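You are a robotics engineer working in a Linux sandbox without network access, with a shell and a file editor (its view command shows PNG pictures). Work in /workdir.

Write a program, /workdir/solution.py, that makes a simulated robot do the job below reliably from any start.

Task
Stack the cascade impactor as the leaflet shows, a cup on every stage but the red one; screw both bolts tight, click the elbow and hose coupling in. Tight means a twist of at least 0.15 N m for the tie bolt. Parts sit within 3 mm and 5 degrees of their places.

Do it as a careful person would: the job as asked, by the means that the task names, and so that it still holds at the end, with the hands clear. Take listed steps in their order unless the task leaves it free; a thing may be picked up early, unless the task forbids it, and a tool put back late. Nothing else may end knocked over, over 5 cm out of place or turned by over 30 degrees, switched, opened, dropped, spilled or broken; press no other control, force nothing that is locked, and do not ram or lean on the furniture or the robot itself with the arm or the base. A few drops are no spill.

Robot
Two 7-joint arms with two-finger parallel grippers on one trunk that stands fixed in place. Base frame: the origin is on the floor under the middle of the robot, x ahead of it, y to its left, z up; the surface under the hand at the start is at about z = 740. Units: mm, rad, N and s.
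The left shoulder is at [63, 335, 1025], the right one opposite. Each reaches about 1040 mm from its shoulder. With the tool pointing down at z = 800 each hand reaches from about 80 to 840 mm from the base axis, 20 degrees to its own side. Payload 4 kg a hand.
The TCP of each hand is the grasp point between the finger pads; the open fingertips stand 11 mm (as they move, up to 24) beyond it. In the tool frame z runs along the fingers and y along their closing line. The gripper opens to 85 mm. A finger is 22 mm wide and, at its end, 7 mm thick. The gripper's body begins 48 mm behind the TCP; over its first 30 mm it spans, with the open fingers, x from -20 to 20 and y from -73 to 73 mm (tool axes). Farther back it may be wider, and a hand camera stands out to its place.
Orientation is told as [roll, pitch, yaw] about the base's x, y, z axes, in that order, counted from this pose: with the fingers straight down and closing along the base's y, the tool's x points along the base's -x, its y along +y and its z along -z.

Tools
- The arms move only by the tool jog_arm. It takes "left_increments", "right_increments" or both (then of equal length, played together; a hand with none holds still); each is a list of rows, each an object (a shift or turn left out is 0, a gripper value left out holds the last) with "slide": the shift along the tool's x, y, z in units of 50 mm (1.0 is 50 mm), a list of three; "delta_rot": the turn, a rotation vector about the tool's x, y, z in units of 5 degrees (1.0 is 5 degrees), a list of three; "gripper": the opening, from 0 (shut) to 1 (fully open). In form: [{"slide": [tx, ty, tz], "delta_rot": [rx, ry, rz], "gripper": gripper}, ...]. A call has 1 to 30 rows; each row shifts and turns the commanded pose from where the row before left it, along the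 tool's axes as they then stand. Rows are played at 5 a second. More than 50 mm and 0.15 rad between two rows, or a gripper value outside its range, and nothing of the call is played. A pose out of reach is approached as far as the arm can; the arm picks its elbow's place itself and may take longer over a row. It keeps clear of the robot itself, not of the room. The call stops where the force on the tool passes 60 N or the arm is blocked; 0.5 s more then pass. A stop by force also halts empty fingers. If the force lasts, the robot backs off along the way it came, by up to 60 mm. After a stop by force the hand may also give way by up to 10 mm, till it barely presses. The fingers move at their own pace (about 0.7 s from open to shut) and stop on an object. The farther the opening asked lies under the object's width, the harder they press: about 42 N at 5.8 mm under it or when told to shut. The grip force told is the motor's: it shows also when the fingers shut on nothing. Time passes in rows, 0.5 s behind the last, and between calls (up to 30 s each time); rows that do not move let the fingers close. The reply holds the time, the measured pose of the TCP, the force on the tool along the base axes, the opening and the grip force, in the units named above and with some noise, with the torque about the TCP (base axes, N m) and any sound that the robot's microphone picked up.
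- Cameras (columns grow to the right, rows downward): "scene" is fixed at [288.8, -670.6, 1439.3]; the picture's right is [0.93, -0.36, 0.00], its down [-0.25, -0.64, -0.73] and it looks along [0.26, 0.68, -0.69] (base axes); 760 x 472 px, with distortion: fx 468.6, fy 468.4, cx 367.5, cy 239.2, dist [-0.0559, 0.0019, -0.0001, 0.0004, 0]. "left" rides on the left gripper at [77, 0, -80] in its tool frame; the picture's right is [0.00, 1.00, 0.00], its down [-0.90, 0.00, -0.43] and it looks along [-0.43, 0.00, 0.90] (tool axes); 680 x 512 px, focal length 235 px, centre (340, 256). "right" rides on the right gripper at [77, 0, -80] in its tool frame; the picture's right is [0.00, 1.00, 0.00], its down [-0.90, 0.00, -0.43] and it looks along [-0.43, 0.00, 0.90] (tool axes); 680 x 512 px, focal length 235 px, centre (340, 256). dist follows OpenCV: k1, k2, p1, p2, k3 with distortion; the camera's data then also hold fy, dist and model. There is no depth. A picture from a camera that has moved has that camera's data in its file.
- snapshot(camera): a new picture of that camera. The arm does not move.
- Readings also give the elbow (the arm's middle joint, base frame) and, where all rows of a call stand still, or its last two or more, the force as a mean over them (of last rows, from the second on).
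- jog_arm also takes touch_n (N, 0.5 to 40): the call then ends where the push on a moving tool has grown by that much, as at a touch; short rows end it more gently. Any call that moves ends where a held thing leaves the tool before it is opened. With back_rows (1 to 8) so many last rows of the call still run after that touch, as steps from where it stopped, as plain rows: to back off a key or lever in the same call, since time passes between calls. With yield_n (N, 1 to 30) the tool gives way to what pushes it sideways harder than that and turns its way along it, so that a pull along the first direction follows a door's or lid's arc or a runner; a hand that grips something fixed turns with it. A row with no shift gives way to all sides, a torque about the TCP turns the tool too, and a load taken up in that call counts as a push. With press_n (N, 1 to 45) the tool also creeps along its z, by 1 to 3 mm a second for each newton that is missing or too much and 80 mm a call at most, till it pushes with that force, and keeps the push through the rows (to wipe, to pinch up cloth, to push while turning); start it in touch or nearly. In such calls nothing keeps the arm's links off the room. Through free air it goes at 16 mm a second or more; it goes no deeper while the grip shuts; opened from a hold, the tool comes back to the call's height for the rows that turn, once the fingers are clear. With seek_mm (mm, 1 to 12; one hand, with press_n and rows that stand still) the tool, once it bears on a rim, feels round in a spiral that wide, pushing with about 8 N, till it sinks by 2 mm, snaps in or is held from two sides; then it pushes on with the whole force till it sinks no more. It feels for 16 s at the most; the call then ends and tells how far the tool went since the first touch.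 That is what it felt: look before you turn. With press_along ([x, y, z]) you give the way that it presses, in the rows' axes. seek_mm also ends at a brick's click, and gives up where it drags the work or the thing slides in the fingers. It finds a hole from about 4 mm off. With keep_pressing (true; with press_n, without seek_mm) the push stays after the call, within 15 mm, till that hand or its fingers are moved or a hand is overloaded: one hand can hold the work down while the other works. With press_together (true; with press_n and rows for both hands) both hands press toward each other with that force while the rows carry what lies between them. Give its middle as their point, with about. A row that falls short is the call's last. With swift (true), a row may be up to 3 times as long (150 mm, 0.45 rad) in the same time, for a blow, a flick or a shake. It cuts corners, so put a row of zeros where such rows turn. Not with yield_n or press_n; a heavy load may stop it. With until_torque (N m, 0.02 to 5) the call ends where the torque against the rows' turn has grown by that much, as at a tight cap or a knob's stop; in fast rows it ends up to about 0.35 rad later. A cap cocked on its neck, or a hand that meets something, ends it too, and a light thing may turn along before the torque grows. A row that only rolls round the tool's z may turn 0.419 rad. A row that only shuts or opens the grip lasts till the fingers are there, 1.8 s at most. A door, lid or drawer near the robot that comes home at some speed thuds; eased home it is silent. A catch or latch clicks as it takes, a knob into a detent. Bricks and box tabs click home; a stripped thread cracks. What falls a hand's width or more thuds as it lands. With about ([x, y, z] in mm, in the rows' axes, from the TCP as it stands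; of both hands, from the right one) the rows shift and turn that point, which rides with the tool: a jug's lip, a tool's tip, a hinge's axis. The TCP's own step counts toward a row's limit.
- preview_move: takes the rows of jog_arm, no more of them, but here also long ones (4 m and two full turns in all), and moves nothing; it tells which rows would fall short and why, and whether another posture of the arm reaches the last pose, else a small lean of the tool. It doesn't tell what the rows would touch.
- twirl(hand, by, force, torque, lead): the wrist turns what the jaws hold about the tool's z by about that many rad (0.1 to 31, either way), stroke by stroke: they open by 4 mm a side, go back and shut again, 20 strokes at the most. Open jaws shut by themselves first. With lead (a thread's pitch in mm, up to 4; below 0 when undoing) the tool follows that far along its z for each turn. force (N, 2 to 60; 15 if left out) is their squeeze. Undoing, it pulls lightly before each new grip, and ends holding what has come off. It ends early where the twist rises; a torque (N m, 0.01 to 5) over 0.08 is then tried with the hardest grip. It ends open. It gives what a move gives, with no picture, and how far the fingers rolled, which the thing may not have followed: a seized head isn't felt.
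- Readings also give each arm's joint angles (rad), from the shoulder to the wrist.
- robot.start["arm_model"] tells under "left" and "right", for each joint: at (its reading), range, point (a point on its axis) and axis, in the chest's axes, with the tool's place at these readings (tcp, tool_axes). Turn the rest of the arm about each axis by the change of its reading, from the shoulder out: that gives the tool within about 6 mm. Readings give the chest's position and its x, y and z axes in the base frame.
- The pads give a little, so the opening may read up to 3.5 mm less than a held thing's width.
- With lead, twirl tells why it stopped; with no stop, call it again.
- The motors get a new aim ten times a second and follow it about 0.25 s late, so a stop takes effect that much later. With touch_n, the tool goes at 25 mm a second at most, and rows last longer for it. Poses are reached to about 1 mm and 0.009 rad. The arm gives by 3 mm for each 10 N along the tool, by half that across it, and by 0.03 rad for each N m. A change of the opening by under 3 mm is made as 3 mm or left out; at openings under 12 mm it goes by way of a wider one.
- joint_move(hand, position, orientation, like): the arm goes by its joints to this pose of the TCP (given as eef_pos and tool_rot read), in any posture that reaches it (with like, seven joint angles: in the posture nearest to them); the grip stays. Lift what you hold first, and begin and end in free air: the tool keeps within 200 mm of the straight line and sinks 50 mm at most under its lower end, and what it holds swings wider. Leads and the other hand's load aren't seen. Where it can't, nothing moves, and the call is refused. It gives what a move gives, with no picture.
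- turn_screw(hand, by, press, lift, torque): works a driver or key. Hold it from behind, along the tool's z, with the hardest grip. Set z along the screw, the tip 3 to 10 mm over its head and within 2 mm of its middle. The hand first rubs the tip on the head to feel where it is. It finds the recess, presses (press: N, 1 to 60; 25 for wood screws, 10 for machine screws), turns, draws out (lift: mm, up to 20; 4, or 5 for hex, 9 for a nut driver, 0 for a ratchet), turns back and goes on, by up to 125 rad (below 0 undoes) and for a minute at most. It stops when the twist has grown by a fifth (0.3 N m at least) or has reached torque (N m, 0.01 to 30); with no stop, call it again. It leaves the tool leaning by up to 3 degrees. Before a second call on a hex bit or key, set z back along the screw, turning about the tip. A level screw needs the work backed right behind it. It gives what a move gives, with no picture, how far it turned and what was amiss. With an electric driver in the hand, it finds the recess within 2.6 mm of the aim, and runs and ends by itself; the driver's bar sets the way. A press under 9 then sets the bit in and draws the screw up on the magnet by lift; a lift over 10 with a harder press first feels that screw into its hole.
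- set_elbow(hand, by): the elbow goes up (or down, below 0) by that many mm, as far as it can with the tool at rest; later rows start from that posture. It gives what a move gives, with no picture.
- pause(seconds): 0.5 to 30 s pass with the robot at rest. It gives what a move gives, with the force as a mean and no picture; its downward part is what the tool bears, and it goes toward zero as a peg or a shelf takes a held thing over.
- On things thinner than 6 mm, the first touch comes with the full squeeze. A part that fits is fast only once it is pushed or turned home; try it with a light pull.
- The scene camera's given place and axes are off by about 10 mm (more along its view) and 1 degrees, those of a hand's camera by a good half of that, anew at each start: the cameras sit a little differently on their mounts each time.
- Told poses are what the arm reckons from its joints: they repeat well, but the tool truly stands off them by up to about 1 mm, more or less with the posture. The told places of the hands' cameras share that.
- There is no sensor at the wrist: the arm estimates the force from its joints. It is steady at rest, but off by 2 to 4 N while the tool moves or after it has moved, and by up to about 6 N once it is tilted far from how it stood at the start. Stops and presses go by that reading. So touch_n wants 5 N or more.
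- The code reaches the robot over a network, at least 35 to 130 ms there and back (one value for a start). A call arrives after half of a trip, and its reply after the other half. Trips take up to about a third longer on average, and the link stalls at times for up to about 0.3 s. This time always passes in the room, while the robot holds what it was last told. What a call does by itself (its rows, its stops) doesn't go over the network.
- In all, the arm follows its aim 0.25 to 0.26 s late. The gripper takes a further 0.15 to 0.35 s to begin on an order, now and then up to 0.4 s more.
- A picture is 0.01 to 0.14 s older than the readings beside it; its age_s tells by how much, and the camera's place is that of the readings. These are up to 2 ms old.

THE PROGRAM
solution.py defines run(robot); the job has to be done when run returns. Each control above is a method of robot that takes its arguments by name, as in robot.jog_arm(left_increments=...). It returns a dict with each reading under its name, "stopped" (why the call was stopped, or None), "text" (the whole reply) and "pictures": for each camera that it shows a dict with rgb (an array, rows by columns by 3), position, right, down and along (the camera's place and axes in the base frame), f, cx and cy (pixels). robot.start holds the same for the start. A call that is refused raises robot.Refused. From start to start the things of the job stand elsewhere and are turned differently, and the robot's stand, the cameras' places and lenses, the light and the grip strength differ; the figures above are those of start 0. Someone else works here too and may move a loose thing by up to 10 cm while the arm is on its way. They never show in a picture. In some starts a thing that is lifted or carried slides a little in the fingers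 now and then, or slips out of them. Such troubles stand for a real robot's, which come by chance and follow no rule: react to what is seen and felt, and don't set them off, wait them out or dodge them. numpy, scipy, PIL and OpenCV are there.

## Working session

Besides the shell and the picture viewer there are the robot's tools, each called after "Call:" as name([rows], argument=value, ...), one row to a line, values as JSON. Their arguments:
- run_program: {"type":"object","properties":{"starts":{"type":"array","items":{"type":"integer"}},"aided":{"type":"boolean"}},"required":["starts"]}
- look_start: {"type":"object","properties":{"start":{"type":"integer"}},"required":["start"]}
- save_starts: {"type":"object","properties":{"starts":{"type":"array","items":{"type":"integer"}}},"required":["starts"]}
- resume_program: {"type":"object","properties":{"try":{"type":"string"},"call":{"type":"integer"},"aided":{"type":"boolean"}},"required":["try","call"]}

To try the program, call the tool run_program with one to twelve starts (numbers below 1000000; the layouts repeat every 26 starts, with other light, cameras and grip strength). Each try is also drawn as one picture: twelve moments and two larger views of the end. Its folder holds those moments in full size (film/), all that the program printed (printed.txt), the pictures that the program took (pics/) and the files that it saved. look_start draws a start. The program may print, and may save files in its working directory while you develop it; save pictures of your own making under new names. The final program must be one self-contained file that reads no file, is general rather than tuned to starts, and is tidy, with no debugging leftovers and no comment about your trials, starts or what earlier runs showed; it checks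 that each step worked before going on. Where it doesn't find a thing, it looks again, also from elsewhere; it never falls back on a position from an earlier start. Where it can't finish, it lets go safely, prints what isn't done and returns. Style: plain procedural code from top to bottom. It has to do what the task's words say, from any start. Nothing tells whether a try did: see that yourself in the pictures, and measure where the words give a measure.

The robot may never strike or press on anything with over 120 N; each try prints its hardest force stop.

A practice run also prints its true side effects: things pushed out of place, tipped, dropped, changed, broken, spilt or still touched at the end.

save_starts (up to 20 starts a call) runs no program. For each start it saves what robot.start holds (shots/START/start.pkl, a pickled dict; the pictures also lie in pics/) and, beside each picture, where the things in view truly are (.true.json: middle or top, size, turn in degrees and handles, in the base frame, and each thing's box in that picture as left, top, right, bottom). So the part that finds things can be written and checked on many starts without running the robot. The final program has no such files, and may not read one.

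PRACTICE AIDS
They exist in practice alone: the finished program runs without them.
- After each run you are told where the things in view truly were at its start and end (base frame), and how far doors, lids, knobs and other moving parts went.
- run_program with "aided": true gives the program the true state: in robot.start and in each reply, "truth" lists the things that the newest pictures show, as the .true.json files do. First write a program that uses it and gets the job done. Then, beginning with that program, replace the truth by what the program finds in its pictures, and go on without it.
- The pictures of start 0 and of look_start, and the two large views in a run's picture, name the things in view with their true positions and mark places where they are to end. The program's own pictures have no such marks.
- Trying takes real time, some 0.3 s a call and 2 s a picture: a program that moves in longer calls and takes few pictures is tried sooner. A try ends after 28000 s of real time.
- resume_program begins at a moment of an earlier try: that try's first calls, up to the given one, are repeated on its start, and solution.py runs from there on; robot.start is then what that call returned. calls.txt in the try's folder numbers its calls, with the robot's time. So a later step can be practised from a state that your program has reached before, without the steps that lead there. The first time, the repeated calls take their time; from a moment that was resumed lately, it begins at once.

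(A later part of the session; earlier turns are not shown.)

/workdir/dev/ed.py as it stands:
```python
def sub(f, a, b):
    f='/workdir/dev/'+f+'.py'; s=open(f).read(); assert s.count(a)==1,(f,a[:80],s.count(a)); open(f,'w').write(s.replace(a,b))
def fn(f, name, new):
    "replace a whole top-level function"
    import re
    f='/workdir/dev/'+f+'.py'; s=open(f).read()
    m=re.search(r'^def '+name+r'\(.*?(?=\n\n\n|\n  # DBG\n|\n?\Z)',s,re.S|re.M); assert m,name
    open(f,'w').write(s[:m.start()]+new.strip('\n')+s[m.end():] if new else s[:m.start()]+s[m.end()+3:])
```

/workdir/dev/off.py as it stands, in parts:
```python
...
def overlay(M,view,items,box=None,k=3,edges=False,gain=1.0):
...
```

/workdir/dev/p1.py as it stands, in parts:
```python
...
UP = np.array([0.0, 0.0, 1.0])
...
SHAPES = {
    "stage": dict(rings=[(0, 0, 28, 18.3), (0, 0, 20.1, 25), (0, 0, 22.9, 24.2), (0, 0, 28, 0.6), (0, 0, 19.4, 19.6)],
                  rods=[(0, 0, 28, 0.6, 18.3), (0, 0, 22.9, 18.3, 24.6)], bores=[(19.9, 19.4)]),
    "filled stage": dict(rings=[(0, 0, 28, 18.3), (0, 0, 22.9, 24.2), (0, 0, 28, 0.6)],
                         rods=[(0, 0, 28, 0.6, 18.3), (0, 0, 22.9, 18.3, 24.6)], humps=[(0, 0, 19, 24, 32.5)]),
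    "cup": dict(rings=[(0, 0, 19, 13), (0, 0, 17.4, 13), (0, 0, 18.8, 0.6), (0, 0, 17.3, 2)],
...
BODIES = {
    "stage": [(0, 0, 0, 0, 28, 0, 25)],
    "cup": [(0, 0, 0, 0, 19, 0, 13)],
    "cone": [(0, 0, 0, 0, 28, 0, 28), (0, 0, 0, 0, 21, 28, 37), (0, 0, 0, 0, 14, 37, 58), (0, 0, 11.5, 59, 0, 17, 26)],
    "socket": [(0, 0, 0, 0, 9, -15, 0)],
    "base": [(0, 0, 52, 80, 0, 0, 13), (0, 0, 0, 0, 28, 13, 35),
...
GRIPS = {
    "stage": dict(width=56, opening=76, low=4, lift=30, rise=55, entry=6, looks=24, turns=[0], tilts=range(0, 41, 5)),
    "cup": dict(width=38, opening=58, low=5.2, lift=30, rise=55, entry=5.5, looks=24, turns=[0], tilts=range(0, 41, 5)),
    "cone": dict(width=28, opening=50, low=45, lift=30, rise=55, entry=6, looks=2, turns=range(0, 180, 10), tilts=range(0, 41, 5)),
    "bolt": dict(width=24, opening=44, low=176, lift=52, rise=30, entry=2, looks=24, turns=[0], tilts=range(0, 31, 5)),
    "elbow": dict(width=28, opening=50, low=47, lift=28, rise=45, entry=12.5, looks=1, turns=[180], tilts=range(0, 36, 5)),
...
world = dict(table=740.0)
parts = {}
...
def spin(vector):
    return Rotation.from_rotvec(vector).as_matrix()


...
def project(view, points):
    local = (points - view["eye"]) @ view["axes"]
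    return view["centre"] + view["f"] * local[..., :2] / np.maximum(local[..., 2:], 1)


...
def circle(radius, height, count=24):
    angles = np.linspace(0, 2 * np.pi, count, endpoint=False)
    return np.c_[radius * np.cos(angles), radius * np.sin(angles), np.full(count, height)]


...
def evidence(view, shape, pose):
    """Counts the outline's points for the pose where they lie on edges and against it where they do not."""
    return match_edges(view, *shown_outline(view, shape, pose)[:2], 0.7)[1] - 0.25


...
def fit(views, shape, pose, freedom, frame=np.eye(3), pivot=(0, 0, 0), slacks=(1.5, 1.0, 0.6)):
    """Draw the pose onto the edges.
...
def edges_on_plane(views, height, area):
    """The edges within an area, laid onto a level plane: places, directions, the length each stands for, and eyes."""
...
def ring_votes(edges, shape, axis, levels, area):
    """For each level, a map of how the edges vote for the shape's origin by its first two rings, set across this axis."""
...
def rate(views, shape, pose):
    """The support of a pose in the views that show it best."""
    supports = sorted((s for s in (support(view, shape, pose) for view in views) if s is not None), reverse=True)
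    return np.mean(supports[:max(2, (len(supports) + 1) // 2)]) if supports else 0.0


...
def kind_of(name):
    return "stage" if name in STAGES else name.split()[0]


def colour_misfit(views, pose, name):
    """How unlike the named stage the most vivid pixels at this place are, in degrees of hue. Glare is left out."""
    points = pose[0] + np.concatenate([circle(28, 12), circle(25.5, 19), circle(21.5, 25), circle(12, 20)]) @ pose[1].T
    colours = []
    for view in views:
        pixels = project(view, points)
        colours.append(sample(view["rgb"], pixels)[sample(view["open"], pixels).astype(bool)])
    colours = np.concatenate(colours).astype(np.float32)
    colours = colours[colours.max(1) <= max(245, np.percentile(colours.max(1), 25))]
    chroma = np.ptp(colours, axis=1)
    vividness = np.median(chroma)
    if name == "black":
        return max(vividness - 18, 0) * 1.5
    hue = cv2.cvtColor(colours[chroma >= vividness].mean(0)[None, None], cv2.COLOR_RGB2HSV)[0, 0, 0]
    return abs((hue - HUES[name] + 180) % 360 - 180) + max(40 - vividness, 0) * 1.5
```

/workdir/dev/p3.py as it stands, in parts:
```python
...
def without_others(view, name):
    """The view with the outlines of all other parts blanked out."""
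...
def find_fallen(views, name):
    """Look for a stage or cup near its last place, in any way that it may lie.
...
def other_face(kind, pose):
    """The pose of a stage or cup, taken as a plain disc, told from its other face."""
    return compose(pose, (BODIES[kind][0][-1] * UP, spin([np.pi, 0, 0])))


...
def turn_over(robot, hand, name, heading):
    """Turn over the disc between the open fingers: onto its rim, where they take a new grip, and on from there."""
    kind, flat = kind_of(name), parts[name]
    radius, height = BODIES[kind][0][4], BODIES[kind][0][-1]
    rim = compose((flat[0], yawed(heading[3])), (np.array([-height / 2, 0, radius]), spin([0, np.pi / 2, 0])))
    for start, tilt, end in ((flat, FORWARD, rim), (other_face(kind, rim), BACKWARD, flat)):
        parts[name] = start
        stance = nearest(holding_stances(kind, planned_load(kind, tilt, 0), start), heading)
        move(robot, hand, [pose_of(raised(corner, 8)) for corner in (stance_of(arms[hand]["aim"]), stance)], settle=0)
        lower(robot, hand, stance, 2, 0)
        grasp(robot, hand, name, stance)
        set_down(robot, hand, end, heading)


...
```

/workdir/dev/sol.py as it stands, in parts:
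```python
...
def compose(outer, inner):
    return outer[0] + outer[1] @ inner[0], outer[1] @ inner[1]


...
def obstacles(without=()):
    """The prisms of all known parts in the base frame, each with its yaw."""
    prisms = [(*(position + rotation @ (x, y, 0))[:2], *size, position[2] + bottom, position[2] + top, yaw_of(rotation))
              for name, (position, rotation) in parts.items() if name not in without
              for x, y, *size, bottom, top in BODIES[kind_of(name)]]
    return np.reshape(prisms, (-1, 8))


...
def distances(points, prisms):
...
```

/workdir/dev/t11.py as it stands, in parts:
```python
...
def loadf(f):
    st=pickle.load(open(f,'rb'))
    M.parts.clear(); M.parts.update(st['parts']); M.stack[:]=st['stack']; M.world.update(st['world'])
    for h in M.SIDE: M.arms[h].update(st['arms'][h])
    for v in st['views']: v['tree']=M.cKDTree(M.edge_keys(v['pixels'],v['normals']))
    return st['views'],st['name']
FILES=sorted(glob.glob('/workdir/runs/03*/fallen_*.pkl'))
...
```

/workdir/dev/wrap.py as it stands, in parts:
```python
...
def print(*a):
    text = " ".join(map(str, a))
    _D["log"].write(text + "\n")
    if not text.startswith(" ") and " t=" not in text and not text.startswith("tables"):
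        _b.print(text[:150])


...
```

```bash
cd /workdir; cat dev/t11.py; echo ------; cat dev/t12.py; echo -----; cat dev/wrap.py; echo ----; cat dev/build.sh; echo ----; cat dev/ed.py; echo; cat dev/off.py; nproc
```

```text
import sys; sys.path.insert(0,'/workdir/dev')
from off import *
import sol as M
def loadf(f):
    st=pickle.load(open(f,'rb'))
    M.parts.clear(); M.parts.update(st['parts']); M.stack[:]=st['stack']; M.world.update(st['world'])
    for h in M.SIDE: M.arms[h].update(st['arms'][h])
    for v in st['views']: v['tree']=M.cKDTree(M.edge_keys(v['pixels'],v['normals']))
    return st['views'],st['name']
FILES=sorted(glob.glob('/workdir/runs/03*/fallen_*.pkl'))
if __name__=='__main__':
    out={}
    for f in FILES:
        V,name=loadf(f)
        M.find_fallen(V,name); out[f]=[(e,[k for k in M.SHAPES if M.SHAPES[k] is s][0],p) for e,s,p in M.world['found']]
    pickle.dump(out,open('/tmp/found.pkl','wb'))
------
from t11 import *
from multiprocessing import Pool
def one(f):
    cv2.setNumThreads(1)
    V,name=loadf(f); t=time.time(); r,p,o=M.find_fallen(V,name); tag=f.split('start')[1].replace('/fallen','')[:-4]
    fd=M.world['found']
    return f"{tag} {name} r={r:.2f} {'over' if o else 'up'} "+(f"lean {np.degrees(M.lean_of(p)):.0f} ev {[round(e) for e,_,_ in fd[:24:4]]} {M.true_error(name,p)[2:]} t={time.time()-t:.0f}" if p else '')
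if __name__=='__main__':
    with Pool(2) as P:
        for l in P.imap(one,[f for f in FILES if any(a in f for a in sys.argv[1:] or [''])]): print(l,flush=True)
-----


# ---- development wrapper
import builtins as _b, pickle as _p, base64 as _64, time as _t, traceback as _tb
RESUME = None
ONLY = None
_run, _install, _tighten, _ready, _next_cup = run, install, tighten, get_ready, next_cup
_D = dict(calls=0, step=0, log=None)


def print(*a):
    text = " ".join(map(str, a))
    _D["log"].write(text + "\n")
    if not text.startswith(" ") and " t=" not in text and not text.startswith("tables"):
        _b.print(text[:150])


class _Proxy:
    def __init__(self, robot):
        self.r, self.start, self.Refused = robot, robot.start, robot.Refused

    def __getattr__(self, name):
        def call(**k):
            _D["calls"] += 1
            reply = getattr(self.r, name)(**k)
            heard = [l for l in reply["text"].split("\n") if "heard" in l]
            if name == "snapshot": print(f"    [{_D['calls']}] pic {k['camera']} gap {reply[k['camera'] + '_finger_gap'] if k['camera'] != 'scene' and k['camera'] + '_finger_gap' in reply else ''}")
            if heard or reply["stopped"]: print(f"    [{_D['calls']}] {name} {(reply['stopped'] or '')[:160]} {heard or ''}")
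            return reply
        return call


def _step(f):
    def g(robot, name):
        _D["step"] += 1
        if RESUME and _D["step"] < RESUME["step"]:
            return
        if ONLY and name not in ONLY:
            if f is _install:
                parts[f"{kind_of(name)} ghost {name}"] = parts[name]
                parts[name] = place_for(name); stack.append(name)
            return
        state = dict(arms=arms, world={k: v for k, v in world.items() if k not in ("reply", "truth")}, parts=parts, stack=stack, step=_D["step"], calls=_D["calls"])
        _p.dump(state, open(f"state_{_D['step']:02d}.pkl", "wb"))
        print(f" == step {_D['step']} {name} call {_D['calls']} real {_t.time() - _D['t0']:.0f} cpu {_t.process_time():.0f}")
        f(robot, name)
    return g


install, tighten = _step(_install), _step(_tighten)


def next_cup():
    return "cup" if RESUME and _D["step"] + 1 < RESUME["step"] else _next_cup()


def get_ready(robot):
    if not RESUME:
        return _ready(robot)
    for hand in arms:
        arms[hand].update(RESUME["arms"][hand])
    world.update(RESUME["world"]); parts.update(RESUME["parts"]); stack.extend(RESUME["stack"]); _D["calls"] = RESUME["calls"]
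    world["reply"] = robot.start


def run(robot):
    np.set_printoptions(suppress=True, legacy="1.25", linewidth=200)
    _D.update(log=open("log.txt", "w", buffering=1), t0=_t.time())
    try:
        _run(_Proxy(robot))
    except Exception:
        print(_tb.format_exc()); _b.print(_tb.format_exc()[-700:])
    _b.print("clock", world["reply"]["clock"], "real", round(_t.time() - _D["t0"]), "cpu", round(_t.process_time()))
----
#!/bin/bash
# build.sh: dev build (log.txt, states) | build.sh clean | build.sh resume RUN STEP
cd /workdir
cat dev/p1.py dev/p2.py dev/p3.py > dev/sol.py
if [ "$1" = clean ]; then grep -v '# DBG$' dev/sol.py > solution.py
else cat dev/sol.py dev/wrap.py > solution.py; fi
if [ "$1" = resume ]; then python - "$2" "$3" <<'PY'
import sys,base64,pickle
raw=open(f'runs/{sys.argv[1]}/state_{int(sys.argv[2]):02d}.pkl','rb').read()
s=open('solution.py').read().replace('RESUME = None','RESUME = _p.loads(_64.b64decode("%s"))'%base64.b64encode(raw).decode())
open('solution.py','w').write(s); print('resume at call',pickle.loads(raw)['calls'])
PY
fi
python -m py_compile solution.py; wc -l solution.py
----
def sub(f, a, b):
    f='/workdir/dev/'+f+'.py'; s=open(f).read(); assert s.count(a)==1,(f,a[:80],s.count(a)); open(f,'w').write(s.replace(a,b))
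def fn(f, name, new):
    "replace a whole top-level function"
    import re
    f='/workdir/dev/'+f+'.py'; s=open(f).read()
    m=re.search(r'^def '+name+r'\(.*?(?=\n\n\n|\n  # DBG\n|\n?\Z)',s,re.S|re.M); assert m,name
    open(f,'w').write(s[:m.start()]+new.strip('\n')+s[m.end():] if new else s[:m.start()]+s[m.end()+3:])

import sys,glob,json,pickle,time,os; sys.path.insert(0,'/workdir/dev')
from lib import loadpic, rpy2R
from mont import mont
import numpy as np, cv2
np.set_printoptions(suppress=True,legacy='1.25',linewidth=200)
TRUTH=pickle.load(open('/workdir/dev/truth.pkl','rb'))
def tool_of(p):
    a=np.radians(25.47); B=np.array([[0,1,0],[-np.cos(a),0,-np.sin(a)],[-np.sin(a),0,np.cos(a)]]).T
    u,_,vt=np.linalg.svd(np.array([p['right'],p['down'],p['along']]).T); R=u@vt@B.T
    return np.array(p['position'])-R@[77,0,-80],R
def survey_views(M,s,h):
    fs=[f for f in sorted(glob.glob(f'/workdir/runs/016_start{s}/pics/*_{h}.png')) if '000_' not in f]; V=[]
    for k,f in enumerate(fs):
        r=json.load(open(f'/workdir/runs/016_start{s}/read_{h}_{k}.json'))
        p=loadpic(f); V.append(M.make_view(p,tool_of(p),r[h+'_finger_gap'],np.zeros(6)))
    return V
def overlay(M,view,items,box=None,k=3,edges=False,gain=1.0):
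    if box is None:
        px=np.concatenate([M.project(view,M.shown_outline(view,dict(s,uncovered=True),p)[0]) for s,p in items]); c=(px.min(0)+px.max(0))/2; r=max(np.ptp(px,axis=0))/2+8
        box=(c[0]-r,c[1]-r,c[0]+r,c[1]+r); k=k*75/r if k<20 else k/(2*r)
    A=np.array([[k,0,-k*box[0]],[0,k,-k*box[1]]],float)
    im=cv2.warpAffine(np.clip(view['rgb'][:,:,::-1]*gain,0,255).astype(np.uint8),A,(int(k*(box[2]-box[0])),int(k*(box[3]-box[1]))),flags=cv2.INTER_CUBIC)
    dot=lambda p,c,r=1.2: cv2.circle(im,tuple(np.round((k*(p-box[:2]))*8).astype(int)),int(8*r),c,-1,cv2.LINE_AA,3)
    if edges:
        for p,w in zip(view['pixels'],view['weights']):
            if box[0]<p[0]<box[2] and box[1]<p[1]<box[3]: dot(p,(0,int(255*w),int(255*w)),0.7)
    for s,p in items:
        P,T,_=M.shown_outline(view,s,p)
        if len(P)==0: continue
        o,w,n=M.match_edges(view,P,T,0.7)
        for q,ww in zip(M.project(view,P),w): dot(q,(0,255,0) if ww>0.4 else (0,0,255))
    return im
MOUNT0={'left':np.r_[1.8,1.2,-4.,np.radians([0.08,-0.31,0.35])],'right':np.r_[-5,-6.4,-0.3,np.radians([-0.23,0.24,0.38])]}
def view0(M,run,n,h,gap):
    p=loadpic(f'/workdir/runs/{run}_start0/pics/{n:03d}_{h}.png'); return M.make_view(p,tool_of(p),gap,MOUNT0[h])
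def orthov(M,v,pose,x0,x1,y0,y1,z,res=0.25,gain=1.0,plane='xy'):
    xs=np.arange(x0,x1,res); ys=np.arange(y1,y0,-res); X,Y=np.meshgrid(xs,ys); Z=np.full_like(X,z)
    P=np.stack({'xy':[X,Y,Z],'xz':[X,Z,Y],'yz':[Z,X,Y]}[plane],-1)
    uv=M.project(v,pose[0]+P@pose[1].T).astype(np.float32)
    im=cv2.remap(np.clip(v['rgb'][:,:,::-1]*gain,0,255).astype(np.uint8),uv[...,0],uv[...,1],cv2.INTER_CUBIC)
    for x in range(int(np.ceil(x0/10))*10,int(x1),10):
        u=int((x-x0)/res); cv2.line(im,(u,0),(u,8),(0,255,255)); x%20 or cv2.putText(im,str(x),(u-8,20),0,0.35,(0,255,255))
    for y in range(int(np.ceil(y0/10))*10,int(y1),10):
        u=int((y1-y)/res); cv2.line(im,(0,u),(8,u),(0,255,255)); cv2.putText(im,str(y),(10,u+4),0,0.35,(0,255,255))
    return im
def load_survey(M,s):
    V,table=pickle.load(open(f'/tmp/sv{s}.pkl','rb')); M.world['table']=table
    for v in V: v['tree']=M.cKDTree(M.edge_keys(v['pixels'],v['normals']))
    return V
def run_mounts(M,run):
    f=f'/tmp/mount_{run}.pkl'
    if not os.path.exists(f):
        out={}
        for h in ('left','right'):
            fs=[x for x in sorted(glob.glob(f'/workdir/runs/{run}/pics/*_{h}.png')) if '000_' not in x][:4]
            V=[]
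            for x,g in zip(fs,(85.2,36,85.2,36)):
                p=loadpic(x); V.append(M.make_view(p,tool_of(p),g,np.zeros(6)))
            V,t=M.calibrate(h,V); out[h]=M.arms[h]['mount'].copy(); out[h+'t']=t
        pickle.dump(out,open(f,'wb'))
    return pickle.load(open(f,'rb'))
def rview(M,run,n,gap):
    f=glob.glob(f'/workdir/runs/{run}/pics/{n:03d}_*.png')[0]; h='left' if 'left' in f else 'right'
    p=loadpic(f); return M.make_view(p,tool_of(p),gap,run_mounts(M,run)[h])
import re
def picfile(run,call):
    calls=[int(m) for m in re.findall(r'\[(\d+)\] pic',open(f'/workdir/runs/{run}/log.txt').read())]
    fs=[f for f in sorted(glob.glob(f'/workdir/runs/{run}/pics/*.png')) if '/000_' not in f]
    return fs[calls.index(call)]
def restore(M,run,step):
    st=pickle.load(open(f'/workdir/runs/{run}/state_{step:02d}.pkl','rb'))
    M.parts.clear(); M.parts.update(st['parts']); M.stack[:]=st['stack']; M.world.update(st['world']); M.world['truth']=[]
    for h in M.SIDE: M.arms[h].update(st['arms'][h])
def cview(M,run,call,gap):
    f=picfile(run,call); h='left' if 'left' in f else 'right'
    p=loadpic(f); return M.make_view(p,tool_of(p),gap,M.arms[h]['mount'])
2
```

```bash
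cd /workdir; dev/build.sh; cd dev; time OMP_NUM_THREADS=1 python t12.py; cat fliptest.py
```

```text
1545 solution.py
17_131 red r=0.61 over lean 2 ev [344, 344, 338, 183, 118, 68] true err [ 0.4 -0.5 -0.1] at [547.0, 103.0, 752.0] tilt 180 yaw 11.0 t=10
17_194 cup 2 r=0.68 over lean 2 ev [158, 157, 115, 114, 114, 113] true err [ 0.3 -0.1 -1.4] at [547.0, -297.0, 746.0] tilt 180 yaw -31.0 t=9
17_266 black r=0.49 over lean 34 ev [187, 15, -39, -54, -70, -80] true err [-0.3  0.2 -1.9] at [764.0, -68.0, 763.0] tilt 146 yaw 134.0 t=9
17_309 cup 6 r=0.50 up lean 27 ev [167, 166, 163, 110, 53, 18] true err [ 0.6  0.2 -0.3] at [639.0, -384.0, 754.0] tilt 28 yaw -27.0 t=9
17_357 blue r=0.51 over lean 43 ev [226, 106, 0, -10, -25] true err [ 0.4 -0.4 -0.2] at [571.0, 15.0, 764.0] tilt 135 yaw -45.0 t=10
17_68 cup 3 r=0.72 over lean 4 ev [154, 154, 134, 133, 133, 132] true err [-0.1  0.7 -1. ] at [507.0, -358.0, 746.0] tilt 180 yaw 155.0 t=9
18_121 purple r=0.71 over lean 2 ev [430, 430, 424, 256, 210, 144] true err [ 0.6 -0.7  1. ] at [521.0, -112.0, 752.0] tilt 180 yaw -33.0 t=10
18_182 cup 3 r=0.69 over lean 3 ev [162, 160, 130, 128, 127, 125]  t=9
18_203 blue r=0.60 up lean 23 ev [406, 404, 98, -11] true err [ 0.2 -1.3  0.8] at [751.0, -145.0, 762.0] tilt 24 yaw 46.0 t=10
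18_232 cup 2 r=0.48 up lean 1 ev [139, 137, 136, 109, 90, 82] true err [0.5 0.8 0.4] at [555.0, 118.0, 746.0] tilt 0 yaw 67.0 t=9
18_249 orange r=0.27 up lean 25 ev [3, -21, -76]  t=9
18_305 cup 6 r=0.42 up lean 14 ev [56, 48, 44, 27]  t=9
18_60 cup 1 r=0.73 over lean 3 ev [169, 168, 151, 150, 150, 149] true err [ 0.2 -1.  -1.4] at [562.0, -332.0, 746.0] tilt 180 yaw 3.0 t=9
20_122 red r=0.58 over lean 1 ev [324, 323, 179, 131, 89, 47]  t=10
20_176 yellow r=0.50 up lean 45 ev [199, 53, 36, 24] true err [ 4.1 -2.5  5. ] at [557.0, -62.0, 764.0] tilt 135 yaw -102.0 t=10
20_249 cup 1 r=0.57 up lean 26 ev [115, 76, -7, -30, -41, -113] true err [-0.1 -0.2  0.6] at [685.0, -153.0, 762.0] tilt 26 yaw -50.0 t=9
20_297 blue r=0.62 over lean 1 ev [359, 358, 357, 283, 244, 157]  t=10
20_60 cup 4 r=0.72 over lean 2 ev [160, 155, 141, 139, 138, 137]  t=9
21_124 red r=0.61 over lean 1 ev [348, 347, 346, 232, 116, 95] true err [-0.2  0.7  0.3] at [636.0, 230.0, 752.0] tilt 180 yaw -13.0 t=10
21_194 cup 2 r=0.65 over lean 23 ev [115, 100, 95, 95, 79, 13] true err [ 0.1 -0.1 -0.6] at [514.0, -50.0, 754.0] tilt 155 yaw 1.0 t=9
21_224 black r=0.50 up lean 28 ev [283, 87, 25, 14, -3, -13] true err [ 0.9 -0.2 -0.7] at [763.0, -57.0, 764.0] tilt 29 yaw -128.0 t=10
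21_278 cup 1 r=0.64 over lean 36 ev [136, 134, 108, 19, 11, -1] true err [ 0.2 -0.4 -0.6] at [762.0, -78.0, 757.0] tilt 143 yaw 62.0 t=9
21_61 cup 6 r=0.66 over lean 1 ev [155, 154, 100, 100, 100, 99]  t=9
24_167 cup 6 r=0.55 up lean 1 ev [196, 196, 195, 195, 128, 127]  t=9
24_262 cup 4 r=0.52 up lean 32 ev [165, 160, 104, 93, 63, 42]  t=9
24_291 red r=0.00 up 
24_60 cup 3 r=0.62 over lean 1 ev [136, 135, 87, 85, 83, 82]  t=9
24_98 yellow r=0.61 over lean 1 ev [346, 345, 234, 234, 115, 97]  t=10
3_125 orange r=0.70 over lean 1 ev [445, 445, 299, 264, 115, 84]  t=9
3_187 cup 3 r=0.71 over lean 1 ev [150, 150, 111, 109, 108, 107] true err [ 0.  0. -1.] at [578.0, -233.0, 746.0] tilt 180 yaw 157.0 t=9
3_258 cup 1 r=0.69 over lean 2 ev [155, 154, 102, 102, 101, 100] true err [ 0.5  0.1 -0.9] at [537.0, -112.0, 746.0] tilt 180 yaw 73.0 t=9
3_294 green r=0.68 over lean 1 ev [410, 408, 234, 150, 118, 56]  t=9
3_60 cup 6 r=0.74 over lean 1 ev [171, 169, 121, 120, 120, 117] true err [ 0.2  0.1 -1.5] at [538.0, -173.0, 746.0] tilt 180 yaw 88.0 t=8

def run(robot):
    np.set_printoptions(suppress=True, legacy="1.25", linewidth=200)
    _D.update(log=open("log.txt", "w", buffering=1), t0=_t.time())
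    try:
        _flips(_Proxy(robot))
    except Exception:
        print(_tb.format_exc()); _b.print(_tb.format_exc()[-500:])


_find = find_fallen
def find_fallen(views, name):
    state = dict(arms=arms, world={k: v for k, v in world.items() if k not in ("reply", "found")}, parts=parts, stack=stack, calls=_D["calls"], name=name,
                 views=[{k: v for k, v in view.items() if k != "tree"} for view in views])
    _p.dump(state, open(f"fallen_{_D['calls']}.pkl", "wb"))
    return _find(views, name)


def _truth(robot, name):
    hand = next(h for h in SIDE if not arms[h]["parked"])
    look(robot, hand)
    kind = kind_of(name)
    near = [t for t in world["truth"] if (name in t["name"] if kind == "stage" else "cup" in t["name"])]
    near.sort(key=lambda t: np.linalg.norm(np.array(t["centre"]) - parts[name][0]))
    return near and ((np.array(near[0]["centre"]) - parts[name][0]).round(), near[0]["tilt"])


def _drop(robot, name, rng):
    kind = kind_of(name)
    tilt = rng.choice([0.1, 0.3, 0.5])
    load = planned_load(kind, tilt, 0)
    cost, stance, hand = min(((*best_pick(hand, name, load), hand) for hand in SIDE), key=lambda c: c[0])
    travel(robot, hand, raised(stance, 55), GRIPS[kind]["opening"]); lower(robot, hand, stance, 22, 0); grasp(robot, hand, name, stance)
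    for _ in range(200):
        if rng.random() < 0.6:
            x, y = rng.choice([-1, 1], 2) * ((52 + rng.uniform(-12, 12), rng.uniform(0, 80)) if rng.random() < 0.5 else (rng.uniform(0, 52), 80 + rng.uniform(-12, 12)))
            spot = parts["base"][0] + (x, y, 40)
        else:
            other = parts[rng.choice([n for n in STAGES + CUPS if n != name and n in parts])][0]
            spot = other + circle(rng.uniform(10, 35), 35, 24)[rng.integers(24)]
        st = holding_stances(kind, arms[hand]["load"], (spot, np.eye(3)))
        c = effort(hand, st) + crowding(st, hand_spheres(80), obstacles([name]))
        if c.min() < 15: break
    travel(robot, hand, st[c.argmin()])
    parts[name] = (np.r_[spot[:2], world["table"]], np.eye(3))
    let_go(robot, hand)


def _flips(robot):
    get_ready(robot)
    rng = np.random.default_rng(int(parts["red"][0][0]))
    names = [n for pair in zip(rng.permutation(CUPS), rng.permutation(STAGES)) for n in pair]
    for k, name in enumerate(map(str, names)):
        if _t.time() - _D["t0"] > 1300: break
        try:
            mode = int(rng.integers(3)) if k > 1 else 0
            if mode < 2:
                stand_up(robot, name, True)
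                print(f"== {name} flipped", _truth(robot, name))
            if mode > 0:
                _drop(robot, name, rng)
            ok = look_round(robot, name)
            print(f"== {name} mode {mode} found {ok}", _truth(robot, name))
        except RuntimeError as e:
            print("== TROUBLE", name, e, _D["calls"])
            for hand, arm in arms.items():
                if not arm["parked"]: let_go(robot, hand)
            parts[kind_of(name) + " ghost " + name] = parts.pop(name)
real	2m36.850s
user	5m1.128s
sys	0m0.671s
```

```bash
cd /workdir/dev; cat > t13.py <<'EOF'
from t11 import *
ims=[]
for tag in sys.argv[1:]:
    f=[f for f in FILES if tag in f][0]
    V,name=loadf(f); r,p,o=M.find_fallen(V,name); fd=M.world['found']
    print(tag,name,r,o,p[0],M.parts[name][0],[(t['name'],t['centre'],t['tilt']) for t in M.world['truth'] if np.linalg.norm(np.array(t['centre'])-p[0])<70])
    row=[]
    for v in V:
        c=M.project(v,p[0][None]+[0,0,8])[0]
        row.append(overlay(M,v,[(fd[0][1],fd[0][2])],box=np.r_[c-70,c+70],k=2.8))
    ims.append(np.concatenate([x[:390,:390] for x in row],1))
cv2.imwrite('/workdir/view/a.png',np.concatenate(ims,0))
EOF
OMP_NUM_THREADS=1 python t13.py 18/fallen_249 18/fallen_305 20/fallen_176
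```

```text
18/fallen_249 orange 0.26588129165072405 False [720.56682419 102.80583565 759.13339756] [711.5259273   90.89542482 740.08189404] []
18/fallen_305 cup 6 0.420313708256565 False [ 578.71967581 -321.83333608  753.86256811] [ 582.52910828 -326.93386137  740.08189404] []
20/fallen_176 yellow 0.5023593054556286 False [553.74028967 -59.46268406 760.19622204] [599.22881111 -53.92679082 740.07085381] [('purple jet stage', [529.0, -43.0, 753.0], 0), ('yellow jet stage', [557.0, -62.0, 764.0], 135)]
```

View /workdir/view/a.png

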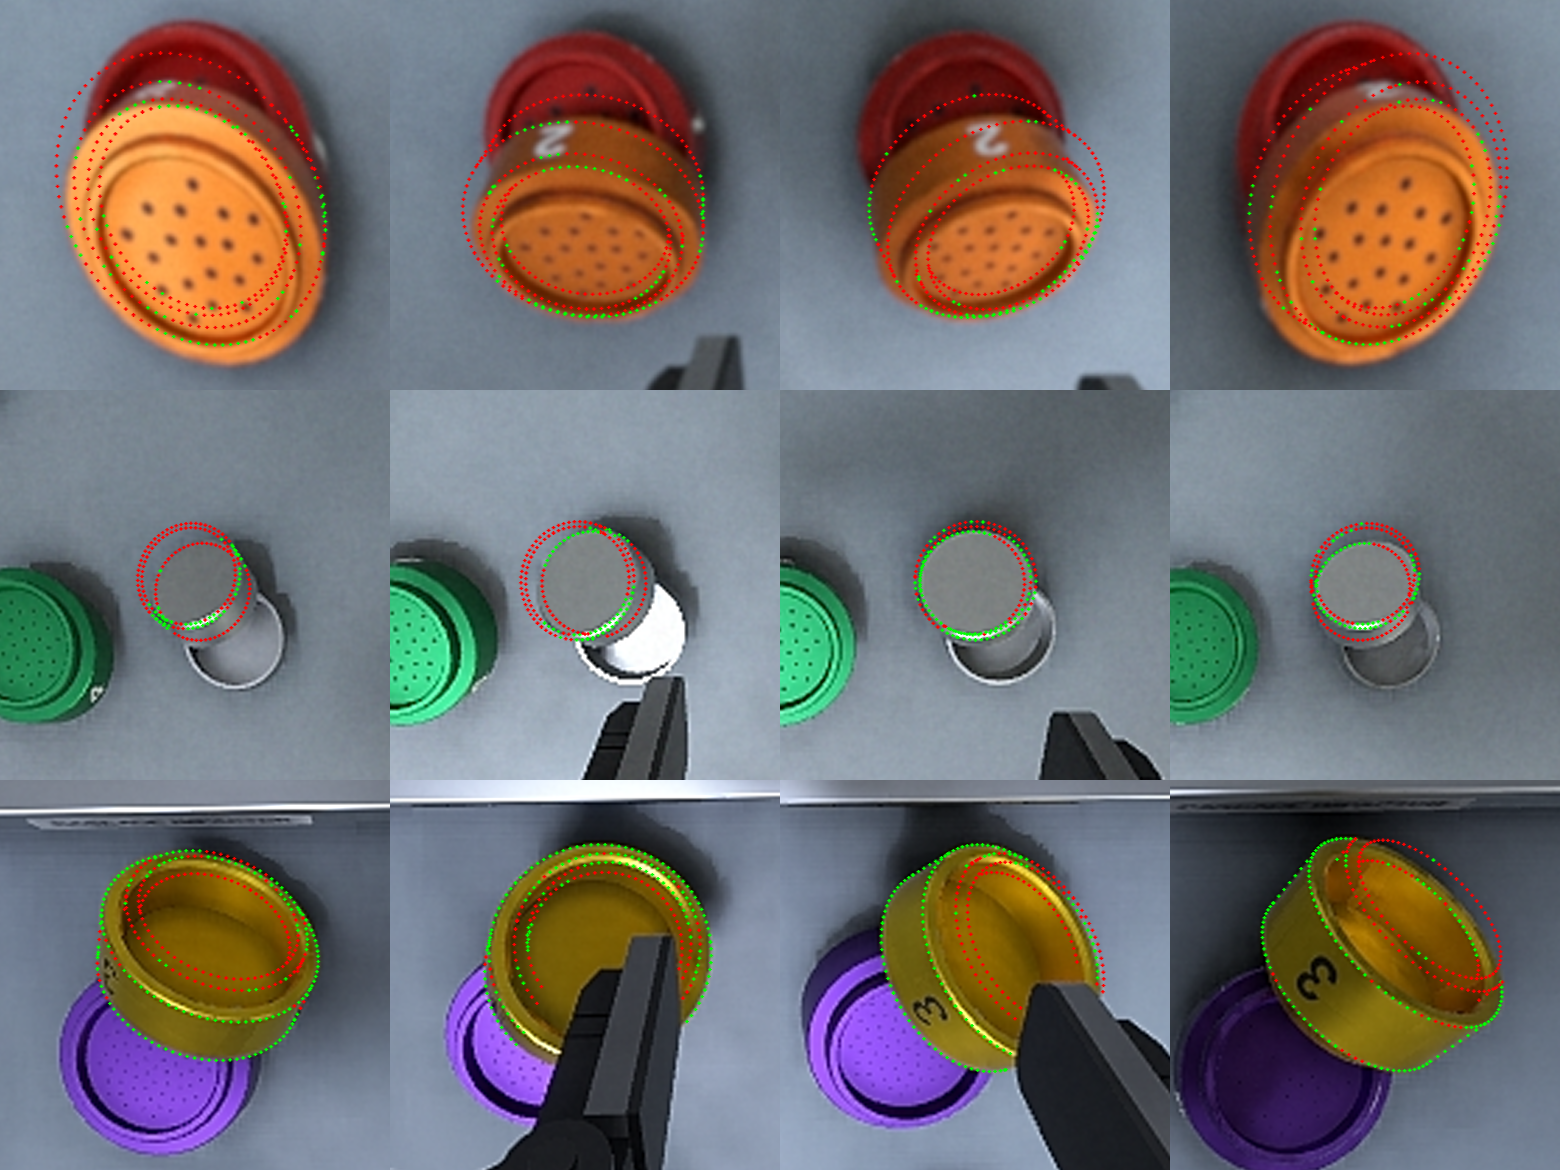

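```bash
cd /workdir/dev; cat > /tmp/e.py <<'EOF'
from ed import *
fn('p3','find_fallen','''
def fallen_guesses(views, name):
    """Rough poses of a stage or cup within 150 mm of its last place, at any lean and with either face up."""
    kind, known, area = kind_of(name), obstacles([name]), parts[name][0][:2] + [[-150], [150]]
    edges = edges_on_plane(views, world["table"] + 15, area)
    edges = [each[np.argsort(-edges[2])[:4000]] for each in edges]
    levels, guesses = world["table"] + np.arange(0, 41, 4), []
    for lean in np.radians(np.arange(0, 91, 12.5)):
        for direction in circle(1, 0, int(28 * np.sin(lean)) + 1):
            rotation = spin(lean * direction)
            for shape in (SHAPES[kind], SHAPES["overturned " + kind]):
                votes = ring_votes(edges, shape, rotation[:, 2], levels, area)
                cells = np.argwhere(votes > 0.5 * votes.max())
                spots = np.c_[area[0] + 2 * cells[:, 1:], levels[cells[:, 0]]]
                strengths = votes[tuple(cells.T)] * (distances(spots + rotation[:, 2] * height_of(kind), known).min(1) > 2)
                guesses.append((strengths.max(), shape, (spots[strengths.argmax()], rotation)))
    return [guess[1:] for guess in sorted(guesses, key=lambda guess: -guess[0])[:24]]


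def find_fallen(views, name):
    """Look for a stage or cup near its last place, in any way that it may lie.

    Returns the likeliest: its rating, its pose as a disc with the upper face up, and whether that face is the underside.
    """
    kind, known, views = kind_of(name), obstacles([name]), [without_others(view, name) for view in views]
    guesses, found, top = fallen_guesses(views, name), [], height_of(kind) * UP
    for _ in range(2):
        for shape, pose in guesses:
            pose = fit(views, shape, pose, (5, 5, 5, 0.2, 0.2, 0), pose[1], top / 2, (3.0, 2.0, 1.5, 1.0, 0.6))
            clear = distances(pose[0] + pose[1] @ top, known).min() > 2.5
            if clear and (kind == "cup" or colour_misfit(views, pose, name) < 24):
                found.append((sum(evidence(view, shape, pose).sum() for view in views), shape, pose))
        if not found:
            return 0.0, None, False
        _, shape, pose = max(found, key=lambda item: item[0])
        guesses = [(SHAPES[face + kind], compose(pose, (share * top, np.eye(3))))
                   for face in ("", "overturned ") for share in (-1, -0.5, -0.25, 0, 0.25, 0.5)]
    world["found"] = sorted(found, key=lambda item: -item[0])  # DBG
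    overturned = rate(views, SHAPES["cup floor"], pose) < 0.25 if kind == "cup" else shape is not SHAPES[kind]
    return rate(views, shape, pose), pose, overturned
''')
sub('p1','''def colour_misfit(''','''def height_of(kind):
    return BODIES[kind][-1][-1]


def colour_misfit(''')
sub('p3','(BODIES[kind][0][-1] * UP, spin','(height_of(kind) * UP, spin')
sub('p3','radius, height = BODIES[kind][0][4], BODIES[kind][0][-1]','radius, height = GRIPS[kind]["width"] / 2, height_of(kind)')
EOF
PYTHONPATH=. python /tmp/e.py; cd ..; dev/build.sh; cd dev; time OMP_NUM_THREADS=1 python t12.py
```

```text
1558 solution.py
17_131 red r=0.61 over lean 2 ev [344, 344, 344, 229, 228, 160] true err [ 0.4 -0.5 -0.1] at [547.0, 103.0, 752.0] tilt 180 yaw 11.0 t=10
17_194 cup 2 r=0.68 over lean 2 ev [158, 158, 158, 157, 115, 114] true err [ 0.3 -0.1 -1.4] at [547.0, -297.0, 746.0] tilt 180 yaw -31.0 t=9
17_266 black r=0.49 over lean 34 ev [188, 180, 15, -39, -41, -67] true err [-0.3  0.2 -1.9] at [764.0, -68.0, 763.0] tilt 146 yaw 134.0 t=10
17_309 cup 6 r=0.50 up lean 27 ev [167, 166, 166, 163, 110, 109] true err [ 0.6  0.2 -0.3] at [639.0, -384.0, 754.0] tilt 28 yaw -27.0 t=10
17_357 blue r=0.50 over lean 43 ev [224, 215, 85, 17, 0, -10] true err [ 0.4 -0.4 -0.2] at [571.0, 15.0, 764.0] tilt 135 yaw -45.0 t=10
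17_68 cup 3 r=0.72 over lean 4 ev [154, 154, 154, 153, 133, 133] true err [-0.1  0.7 -1. ] at [507.0, -358.0, 746.0] tilt 180 yaw 155.0 t=10
18_121 purple r=0.71 over lean 2 ev [431, 430, 430, 349, 256, 234] true err [ 0.6 -0.7  1. ] at [521.0, -112.0, 752.0] tilt 180 yaw -33.0 t=11
18_182 cup 3 r=0.69 over lean 3 ev [162, 162, 160, 159, 129, 128]  t=10
18_203 blue r=0.60 up lean 23 ev [406, 405, 241, 234, 134, 111] true err [ 0.2 -1.3  0.8] at [751.0, -145.0, 762.0] tilt 24 yaw 46.0 t=10
18_232 cup 2 r=0.48 up lean 1 ev [139, 138, 138, 137, 110, 110] true err [0.4 0.8 0.5] at [555.0, 118.0, 746.0] tilt 0 yaw 67.0 t=9
18_249 orange r=0.61 up lean 40 ev [347, 230, 227, 78, 38, 21]  t=9
18_305 cup 6 r=0.71 over lean 31 ev [129, 128, 125, 124, 120, 71]  t=9
18_60 cup 1 r=0.73 over lean 3 ev [169, 168, 168, 167, 151, 151] true err [ 0.2 -1.  -1.4] at [562.0, -332.0, 746.0] tilt 180 yaw 3.0 t=10
20_122 red r=0.58 over lean 1 ev [324, 323, 323, 179, 175, 117]  t=9
20_176 yellow r=0.66 over lean 45 ev [290, 287, 199, 92, 50, 44] true err [0.4 0.  0.4] at [557.0, -62.0, 764.0] tilt 135 yaw -102.0 t=10
20_249 cup 1 r=0.57 up lean 26 ev [115, 115, 77, 76, 4, -7] true err [-0.1 -0.2  0.6] at [685.0, -153.0, 762.0] tilt 26 yaw -50.0 t=9
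20_297 blue r=0.62 over lean 1 ev [359, 359, 358, 357, 245, 245]  t=10
20_60 cup 4 r=0.71 over lean 4 ev [165, 160, 158, 152, 140, 139]  t=10
21_124 red r=0.61 over lean 1 ev [348, 347, 347, 233, 232, 231] true err [-0.2  0.7  0.3] at [636.0, 230.0, 752.0] tilt 180 yaw -13.0 t=11
21_194 cup 2 r=0.65 over lean 23 ev [115, 115, 100, 96, 95, 95] true err [ 0.1 -0.1 -0.6] at [514.0, -50.0, 754.0] tilt 155 yaw 1.0 t=9
21_224 black r=0.50 up lean 28 ev [284, 178, 63, 20, 14, -3] true err [ 0.9 -0.2 -0.7] at [763.0, -57.0, 764.0] tilt 29 yaw -128.0 t=11
21_278 cup 1 r=0.64 over lean 36 ev [137, 136, 134, 109, 108, 64] true err [ 0.2 -0.4 -0.6] at [762.0, -78.0, 757.0] tilt 143 yaw 62.0 t=10
21_61 cup 6 r=0.66 over lean 1 ev [155, 155, 154, 154, 100, 100]  t=8
24_167 cup 6 r=0.55 up lean 1 ev [196, 196, 196, 195, 195, 193]  t=9
24_262 cup 4 r=0.52 up lean 32 ev [165, 165, 160, 104, 102, 96]  t=7
24_291 red r=0.52 up lean 2 ev [267, 266, 265, 203, 202, 163]  t=11
24_60 cup 3 r=0.62 over lean 1 ev [136, 136, 135, 134, 86, 85]  t=9
24_98 yellow r=0.61 over lean 1 ev [346, 346, 345, 234, 234, 117]  t=9
3_125 orange r=0.70 over lean 1 ev [446, 445, 445, 266, 264, 135]  t=11
3_187 cup 3 r=0.70 over lean 1 ev [151, 150, 150, 149, 110, 108] true err [ 0.1  0.  -1.1] at [578.0, -233.0, 746.0] tilt 180 yaw 157.0 t=9
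3_258 cup 1 r=0.69 over lean 2 ev [156, 154, 154, 102, 102, 102] true err [ 0.5  0.1 -0.9] at [537.0, -112.0, 746.0] tilt 180 yaw 73.0 t=9
3_294 green r=0.68 over lean 1 ev [410, 409, 408, 234, 153, 132]  t=8
3_60 cup 6 r=0.74 over lean 1 ev [172, 171, 170, 169, 121, 121] true err [ 0.2  0.1 -1.5] at [538.0, -173.0, 746.0] tilt 180 yaw 88.0 t=7
real	2m40.274s
user	5m9.124s
sys	0m1.112s
```

```bash
cd /workdir; grep -n -B12 -A3 TROUBLE runs/031_start*/log.txt | grep -v "err \|pic " | cut -c1-220 | head -120
```

```text
runs/031_start17/log.txt-310-    end [0.1 0.1 0. ] [-1.3 -0.4  0.5]
runs/031_start17/log.txt-311-    gap 36.9 q [-0.23  1.24 -0.1   0.6   0.1   1.2  -0.09]
runs/031_start17/log.txt-319-stand up cup 6 False t=761.1 right cost 388.2 at [ 641. -385.  779.] [-26.  17.] tilt 45 room 4.9 [ 547. -457.  740.] -90
runs/031_start17/log.txt:320:== TROUBLE cup 6 there is no room to stand cup 6 up 309
runs/031_start17/log.txt-322-stand up blue True t=792.7 left cost 0.5 at [788. 292. 765.] [-30.  10.] tilt 10 room 7.5 [567. 223. 740.] 60
runs/031_start17/log.txt-323-    parked right [ 0.05  0.06 -0.07  1.82  0.    1.26 -0.13] [0.1 0.3 0.1]
--
runs/031_start18/log.txt-305-fallen cup 6 r=0.48 over False ('lean 7 at [ 559. -255.  762.]', '')
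runs/031_start18/log.txt-306-stand up cup 6 False t=817.1 right cost 3.4 at [ 560. -256.  792.] [-21.   3.] tilt 10 room 1.2 [ 621. -333.  740.] 0
runs/031_start18/log.txt-309-    end [0.4 0.1 1. ] [-0.2  1.1  1.6]
runs/031_start18/log.txt-310-    gap 31.2 q [ 0.16  0.74 -0.    1.68  0.05  0.67 -0.57]
runs/031_start18/log.txt:311:== TROUBLE cup 6 the fingers did not close on cup 6 309
--
runs/031_start20/log.txt-156-    [145] jog_arm stopped in row 8 (left hand): the force on the tool changed by as much as was asked; the commanded pose now lies on the row's line, as far along as the tool got 
runs/031_start20/log.txt-158-    end [ 1.4 -0.2 -0.4] [-1.1  0.9  1.8]
runs/031_start20/log.txt-161-== red mode 0 found True (array([ 1., -1., 13.]), 0)
runs/031_start20/log.txt-162-    parked left [ 0.05  0.06 -0.08  1.82  0.    1.27 -0.12] [-0.1  0.1  0.3]
runs/031_start20/log.txt-165-    end [ 0.4 -0.  -0.4] [-0.6 -1.1 -1.4]
runs/031_start20/log.txt-166-    gap 30.8 q [-0.52  0.78 -0.27  1.81 -0.22  0.52  1.57]
runs/031_start20/log.txt:167:== TROUBLE cup 3 the fingers did not close on cup 3 154
runs/031_start20/log.txt-169-    parked right [ 0.08  0.06 -0.04  1.82  0.    1.26 -0.13] [ 0.3  0.  -0.5]
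--
runs/031_start24/log.txt-192-    gap 55.5 q [-0.76  1.29 -0.96  1.86  0.14  0.47  1.67]
runs/031_start24/log.txt-195-    [184] jog_arm stopped in row 8 (left hand): the force on the tool changed by as much as was asked; the commanded pose now lies on the row's line, as far along as the tool got 
runs/031_start24/log.txt-197-    end [ 0.8 -0.1 -0.2] [-1.   0.2  1.2]
runs/031_start24/log.txt-200-    end [ 0.3 -0.3 -0.1] [ 1.6  2.2 -0.5]
runs/031_start24/log.txt-201-    gap 55.2 q [-0.77  1.27 -0.98  1.86  0.15  0.49  1.66]
runs/031_start24/log.txt-202-    [190] jog_arm stopped in row 4 (left hand): the held thing left the tool; the commanded pose is now the measured one 
runs/031_start24/log.txt-203-    lost at [ 0.  0. 30.] 49.2
runs/031_start24/log.txt:204:== TROUBLE purple purple slipped out of the fingers 190
runs/031_start24/log.txt-206-stand up cup 1 True t=505.1 right cost 0.3 at [ 804. -249.  769.] [15. 15.] tilt 15 room 8.1 [ 470. -164.  739.] -60
runs/031_start24/log.txt-207-    parked left [-0.04  0.06 -0.17  1.82  0.01  1.26 -0.13] [ 0.1  0.  -0.2]
runs/031_start24/log.txt-210-    end [ 1.  -0.1  0.7] [ 0.8 -0.7  2.3]
runs/031_start24/log.txt-211-    gap 36.8 q [ 0.1   1.14  0.03  0.85 -0.1   0.89  0.23]
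runs/031_start24/log.txt-213-    [200] jog_arm stopped in row 20 (right hand): the held thing left the tool; the commanded pose is now the measured one ['heard: thud']
runs/031_start24/log.txt-214-    lost at [-336.   84.   99.] 30.5
runs/031_start24/log.txt:215:== TROUBLE cup 1 cup 1 slipped out of the fingers 200
runs/031_start24/log.txt-217-stand up black True t=536.8 left cost 0.3 at [554. 341. 763.] [30.  0.] tilt 0 room 9.5 [470. -84. 739.] -120
runs/031_start24/log.txt-218-    parked right [ 0.17  0.06  0.05  1.82  0.    1.26 -0.12] [ 0.  -0.1  0.1]
--
runs/031_start24/log.txt-227-    end [-0.3 -0.2  0.1] [-0.5  1.   0.6]
runs/031_start24/log.txt-230-    end [ 0.2  0.4 -0.3] [-0.5  1.5  0.6]
runs/031_start24/log.txt-231-    gap 56.0 q [-0.12  1.43 -1.09  1.34  0.31  0.85  1.55]
runs/031_start24/log.txt-234-    resync left [2.  3.4 1. ] [-0.28   0.157  0.002]
runs/031_start24/log.txt-236-    resync left [ 2.3  3.7 17.9] [-0.281  0.159  0.003]
runs/031_start24/log.txt-237-    end [ 2.3  3.7 12.9] [-0.3  0.1 -0.5]
runs/031_start24/log.txt:238:== TROUBLE black there is something under black 221
runs/031_start24/log.txt-239-    [223] jog_arm  ['heard: thud']
runs/031_start24/log.txt-241-    resync left [  0.    0.  -50.1] [0. 0. 0.]
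runs/031_start24/log.txt-242-stand up cup 5 True t=585.6 right cost 0.1 at [ 557. -213.  767.] [30.  0.] tilt 0 room 6.0 [ 470. -184.  739.] -60
runs/031_start24/log.txt-243-    way cost 603 [[466.5, -91.3, 823.04, -2.09, -0.38], [380.0, 290.0, 1040.0, 0.0, 0.0], [380.0, 290.0, 1040.0, 0.0, 0.0]]
runs/031_start24/log.txt-244-    parked left [ 0.11  0.05 -0.01  1.83  0.    1.26 -0.12] [-0.1  0.1 -0.1]
runs/031_start24/log.txt-247-    end [-0.5 -0.9 -0.3] [0.6 0.8 2.4]
runs/031_start24/log.txt-248-    gap 38.0 q [ 0.19  0.82 -0.06  1.61  0.07  0.72  0.25]
runs/031_start24/log.txt-251-    [233] jog_arm stopped in row 3 (right hand): the force on the tool changed by as much as was asked; the commanded pose now lies on the row's line, as far along as the tool go 
runs/031_start24/log.txt-253-    end [-0.4 -0.8 12.6] [1.1 0.3 1.5]
runs/031_start24/log.txt:254:== TROUBLE cup 5 there is something under cup 5 233
runs/031_start24/log.txt-256-    parked right [ 0.3   0.05  0.19  1.83 -0.01  1.27 -0.11] [ 0.7 -0.7 -0.3]
runs/031_start24/log.txt-259-    end [-0.1  0.3 -0.5] [-0.3  0.8  1.4]
runs/031_start24/log.txt-260-    gap 56.0 q [ 0.2   0.69  0.29  2.   -0.18  0.51 -1.65]
runs/031_start24/log.txt-261-    [242] jog_arm stopped in row 4 (left hand): the held thing left the tool; the commanded pose is now the measured one 
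runs/031_start24/log.txt-262-    lost at [ 0.  1. 31.] 47.2
runs/031_start24/log.txt:263:== TROUBLE orange orange slipped out of the fingers 242
runs/031_start24/log.txt-265-    parked left [ 0.14  0.06  0.02  1.82 -0.    1.26 -0.12] [ 0.5  0.2 -0.1]
--
runs/031_start3/log.txt-225-    [210] jog_arm stopped in row 7 (right hand): the force on the tool changed by as much as was asked; the commanded pose now lies on the row's line, as far along as the tool go 
runs/031_start3/log.txt-227-    end [0.4 0.3 0.3] [-1.7 -0.5  0.8]
runs/031_start3/log.txt-230-== cup 3 mode 0 found True (array([-0.,  0.,  6.]), 0)
runs/031_start3/log.txt-231-stand up purple True t=559.7 left cost 0.0 at [464.  70. 764.] [-30.   0.] tilt 0 room 4.4 [437.  68. 740.] -105
runs/031_start3/log.txt-232-    parked right [ 0.08  0.06 -0.04  1.82  0.    1.26 -0.12] [ 0.3 -0.1  0.1]
runs/031_start3/log.txt-235-    end [0.9 0.4 0.1] [ 0.6 -0.5  1. ]
runs/031_start3/log.txt-236-    gap 49.6 q [ 0.42  0.79 -0.23  1.73  0.27  0.65 -0.28]
runs/031_start3/log.txt:237:== TROUBLE purple the fingers did not close on purple 219
runs/031_start3/log.txt-239-stand up cup 1 True t=581.0 right cost 0.0 at [ 480. -335.  768.] [0. 0.] tilt 0 room 9.0 [ 537. -112.  740.] 90
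runs/031_start3/log.txt-240-    parked left [-0.01  0.06 -0.13  1.82  0.01  1.26 -0.13] [-0.2  0.2 -0.1]
```

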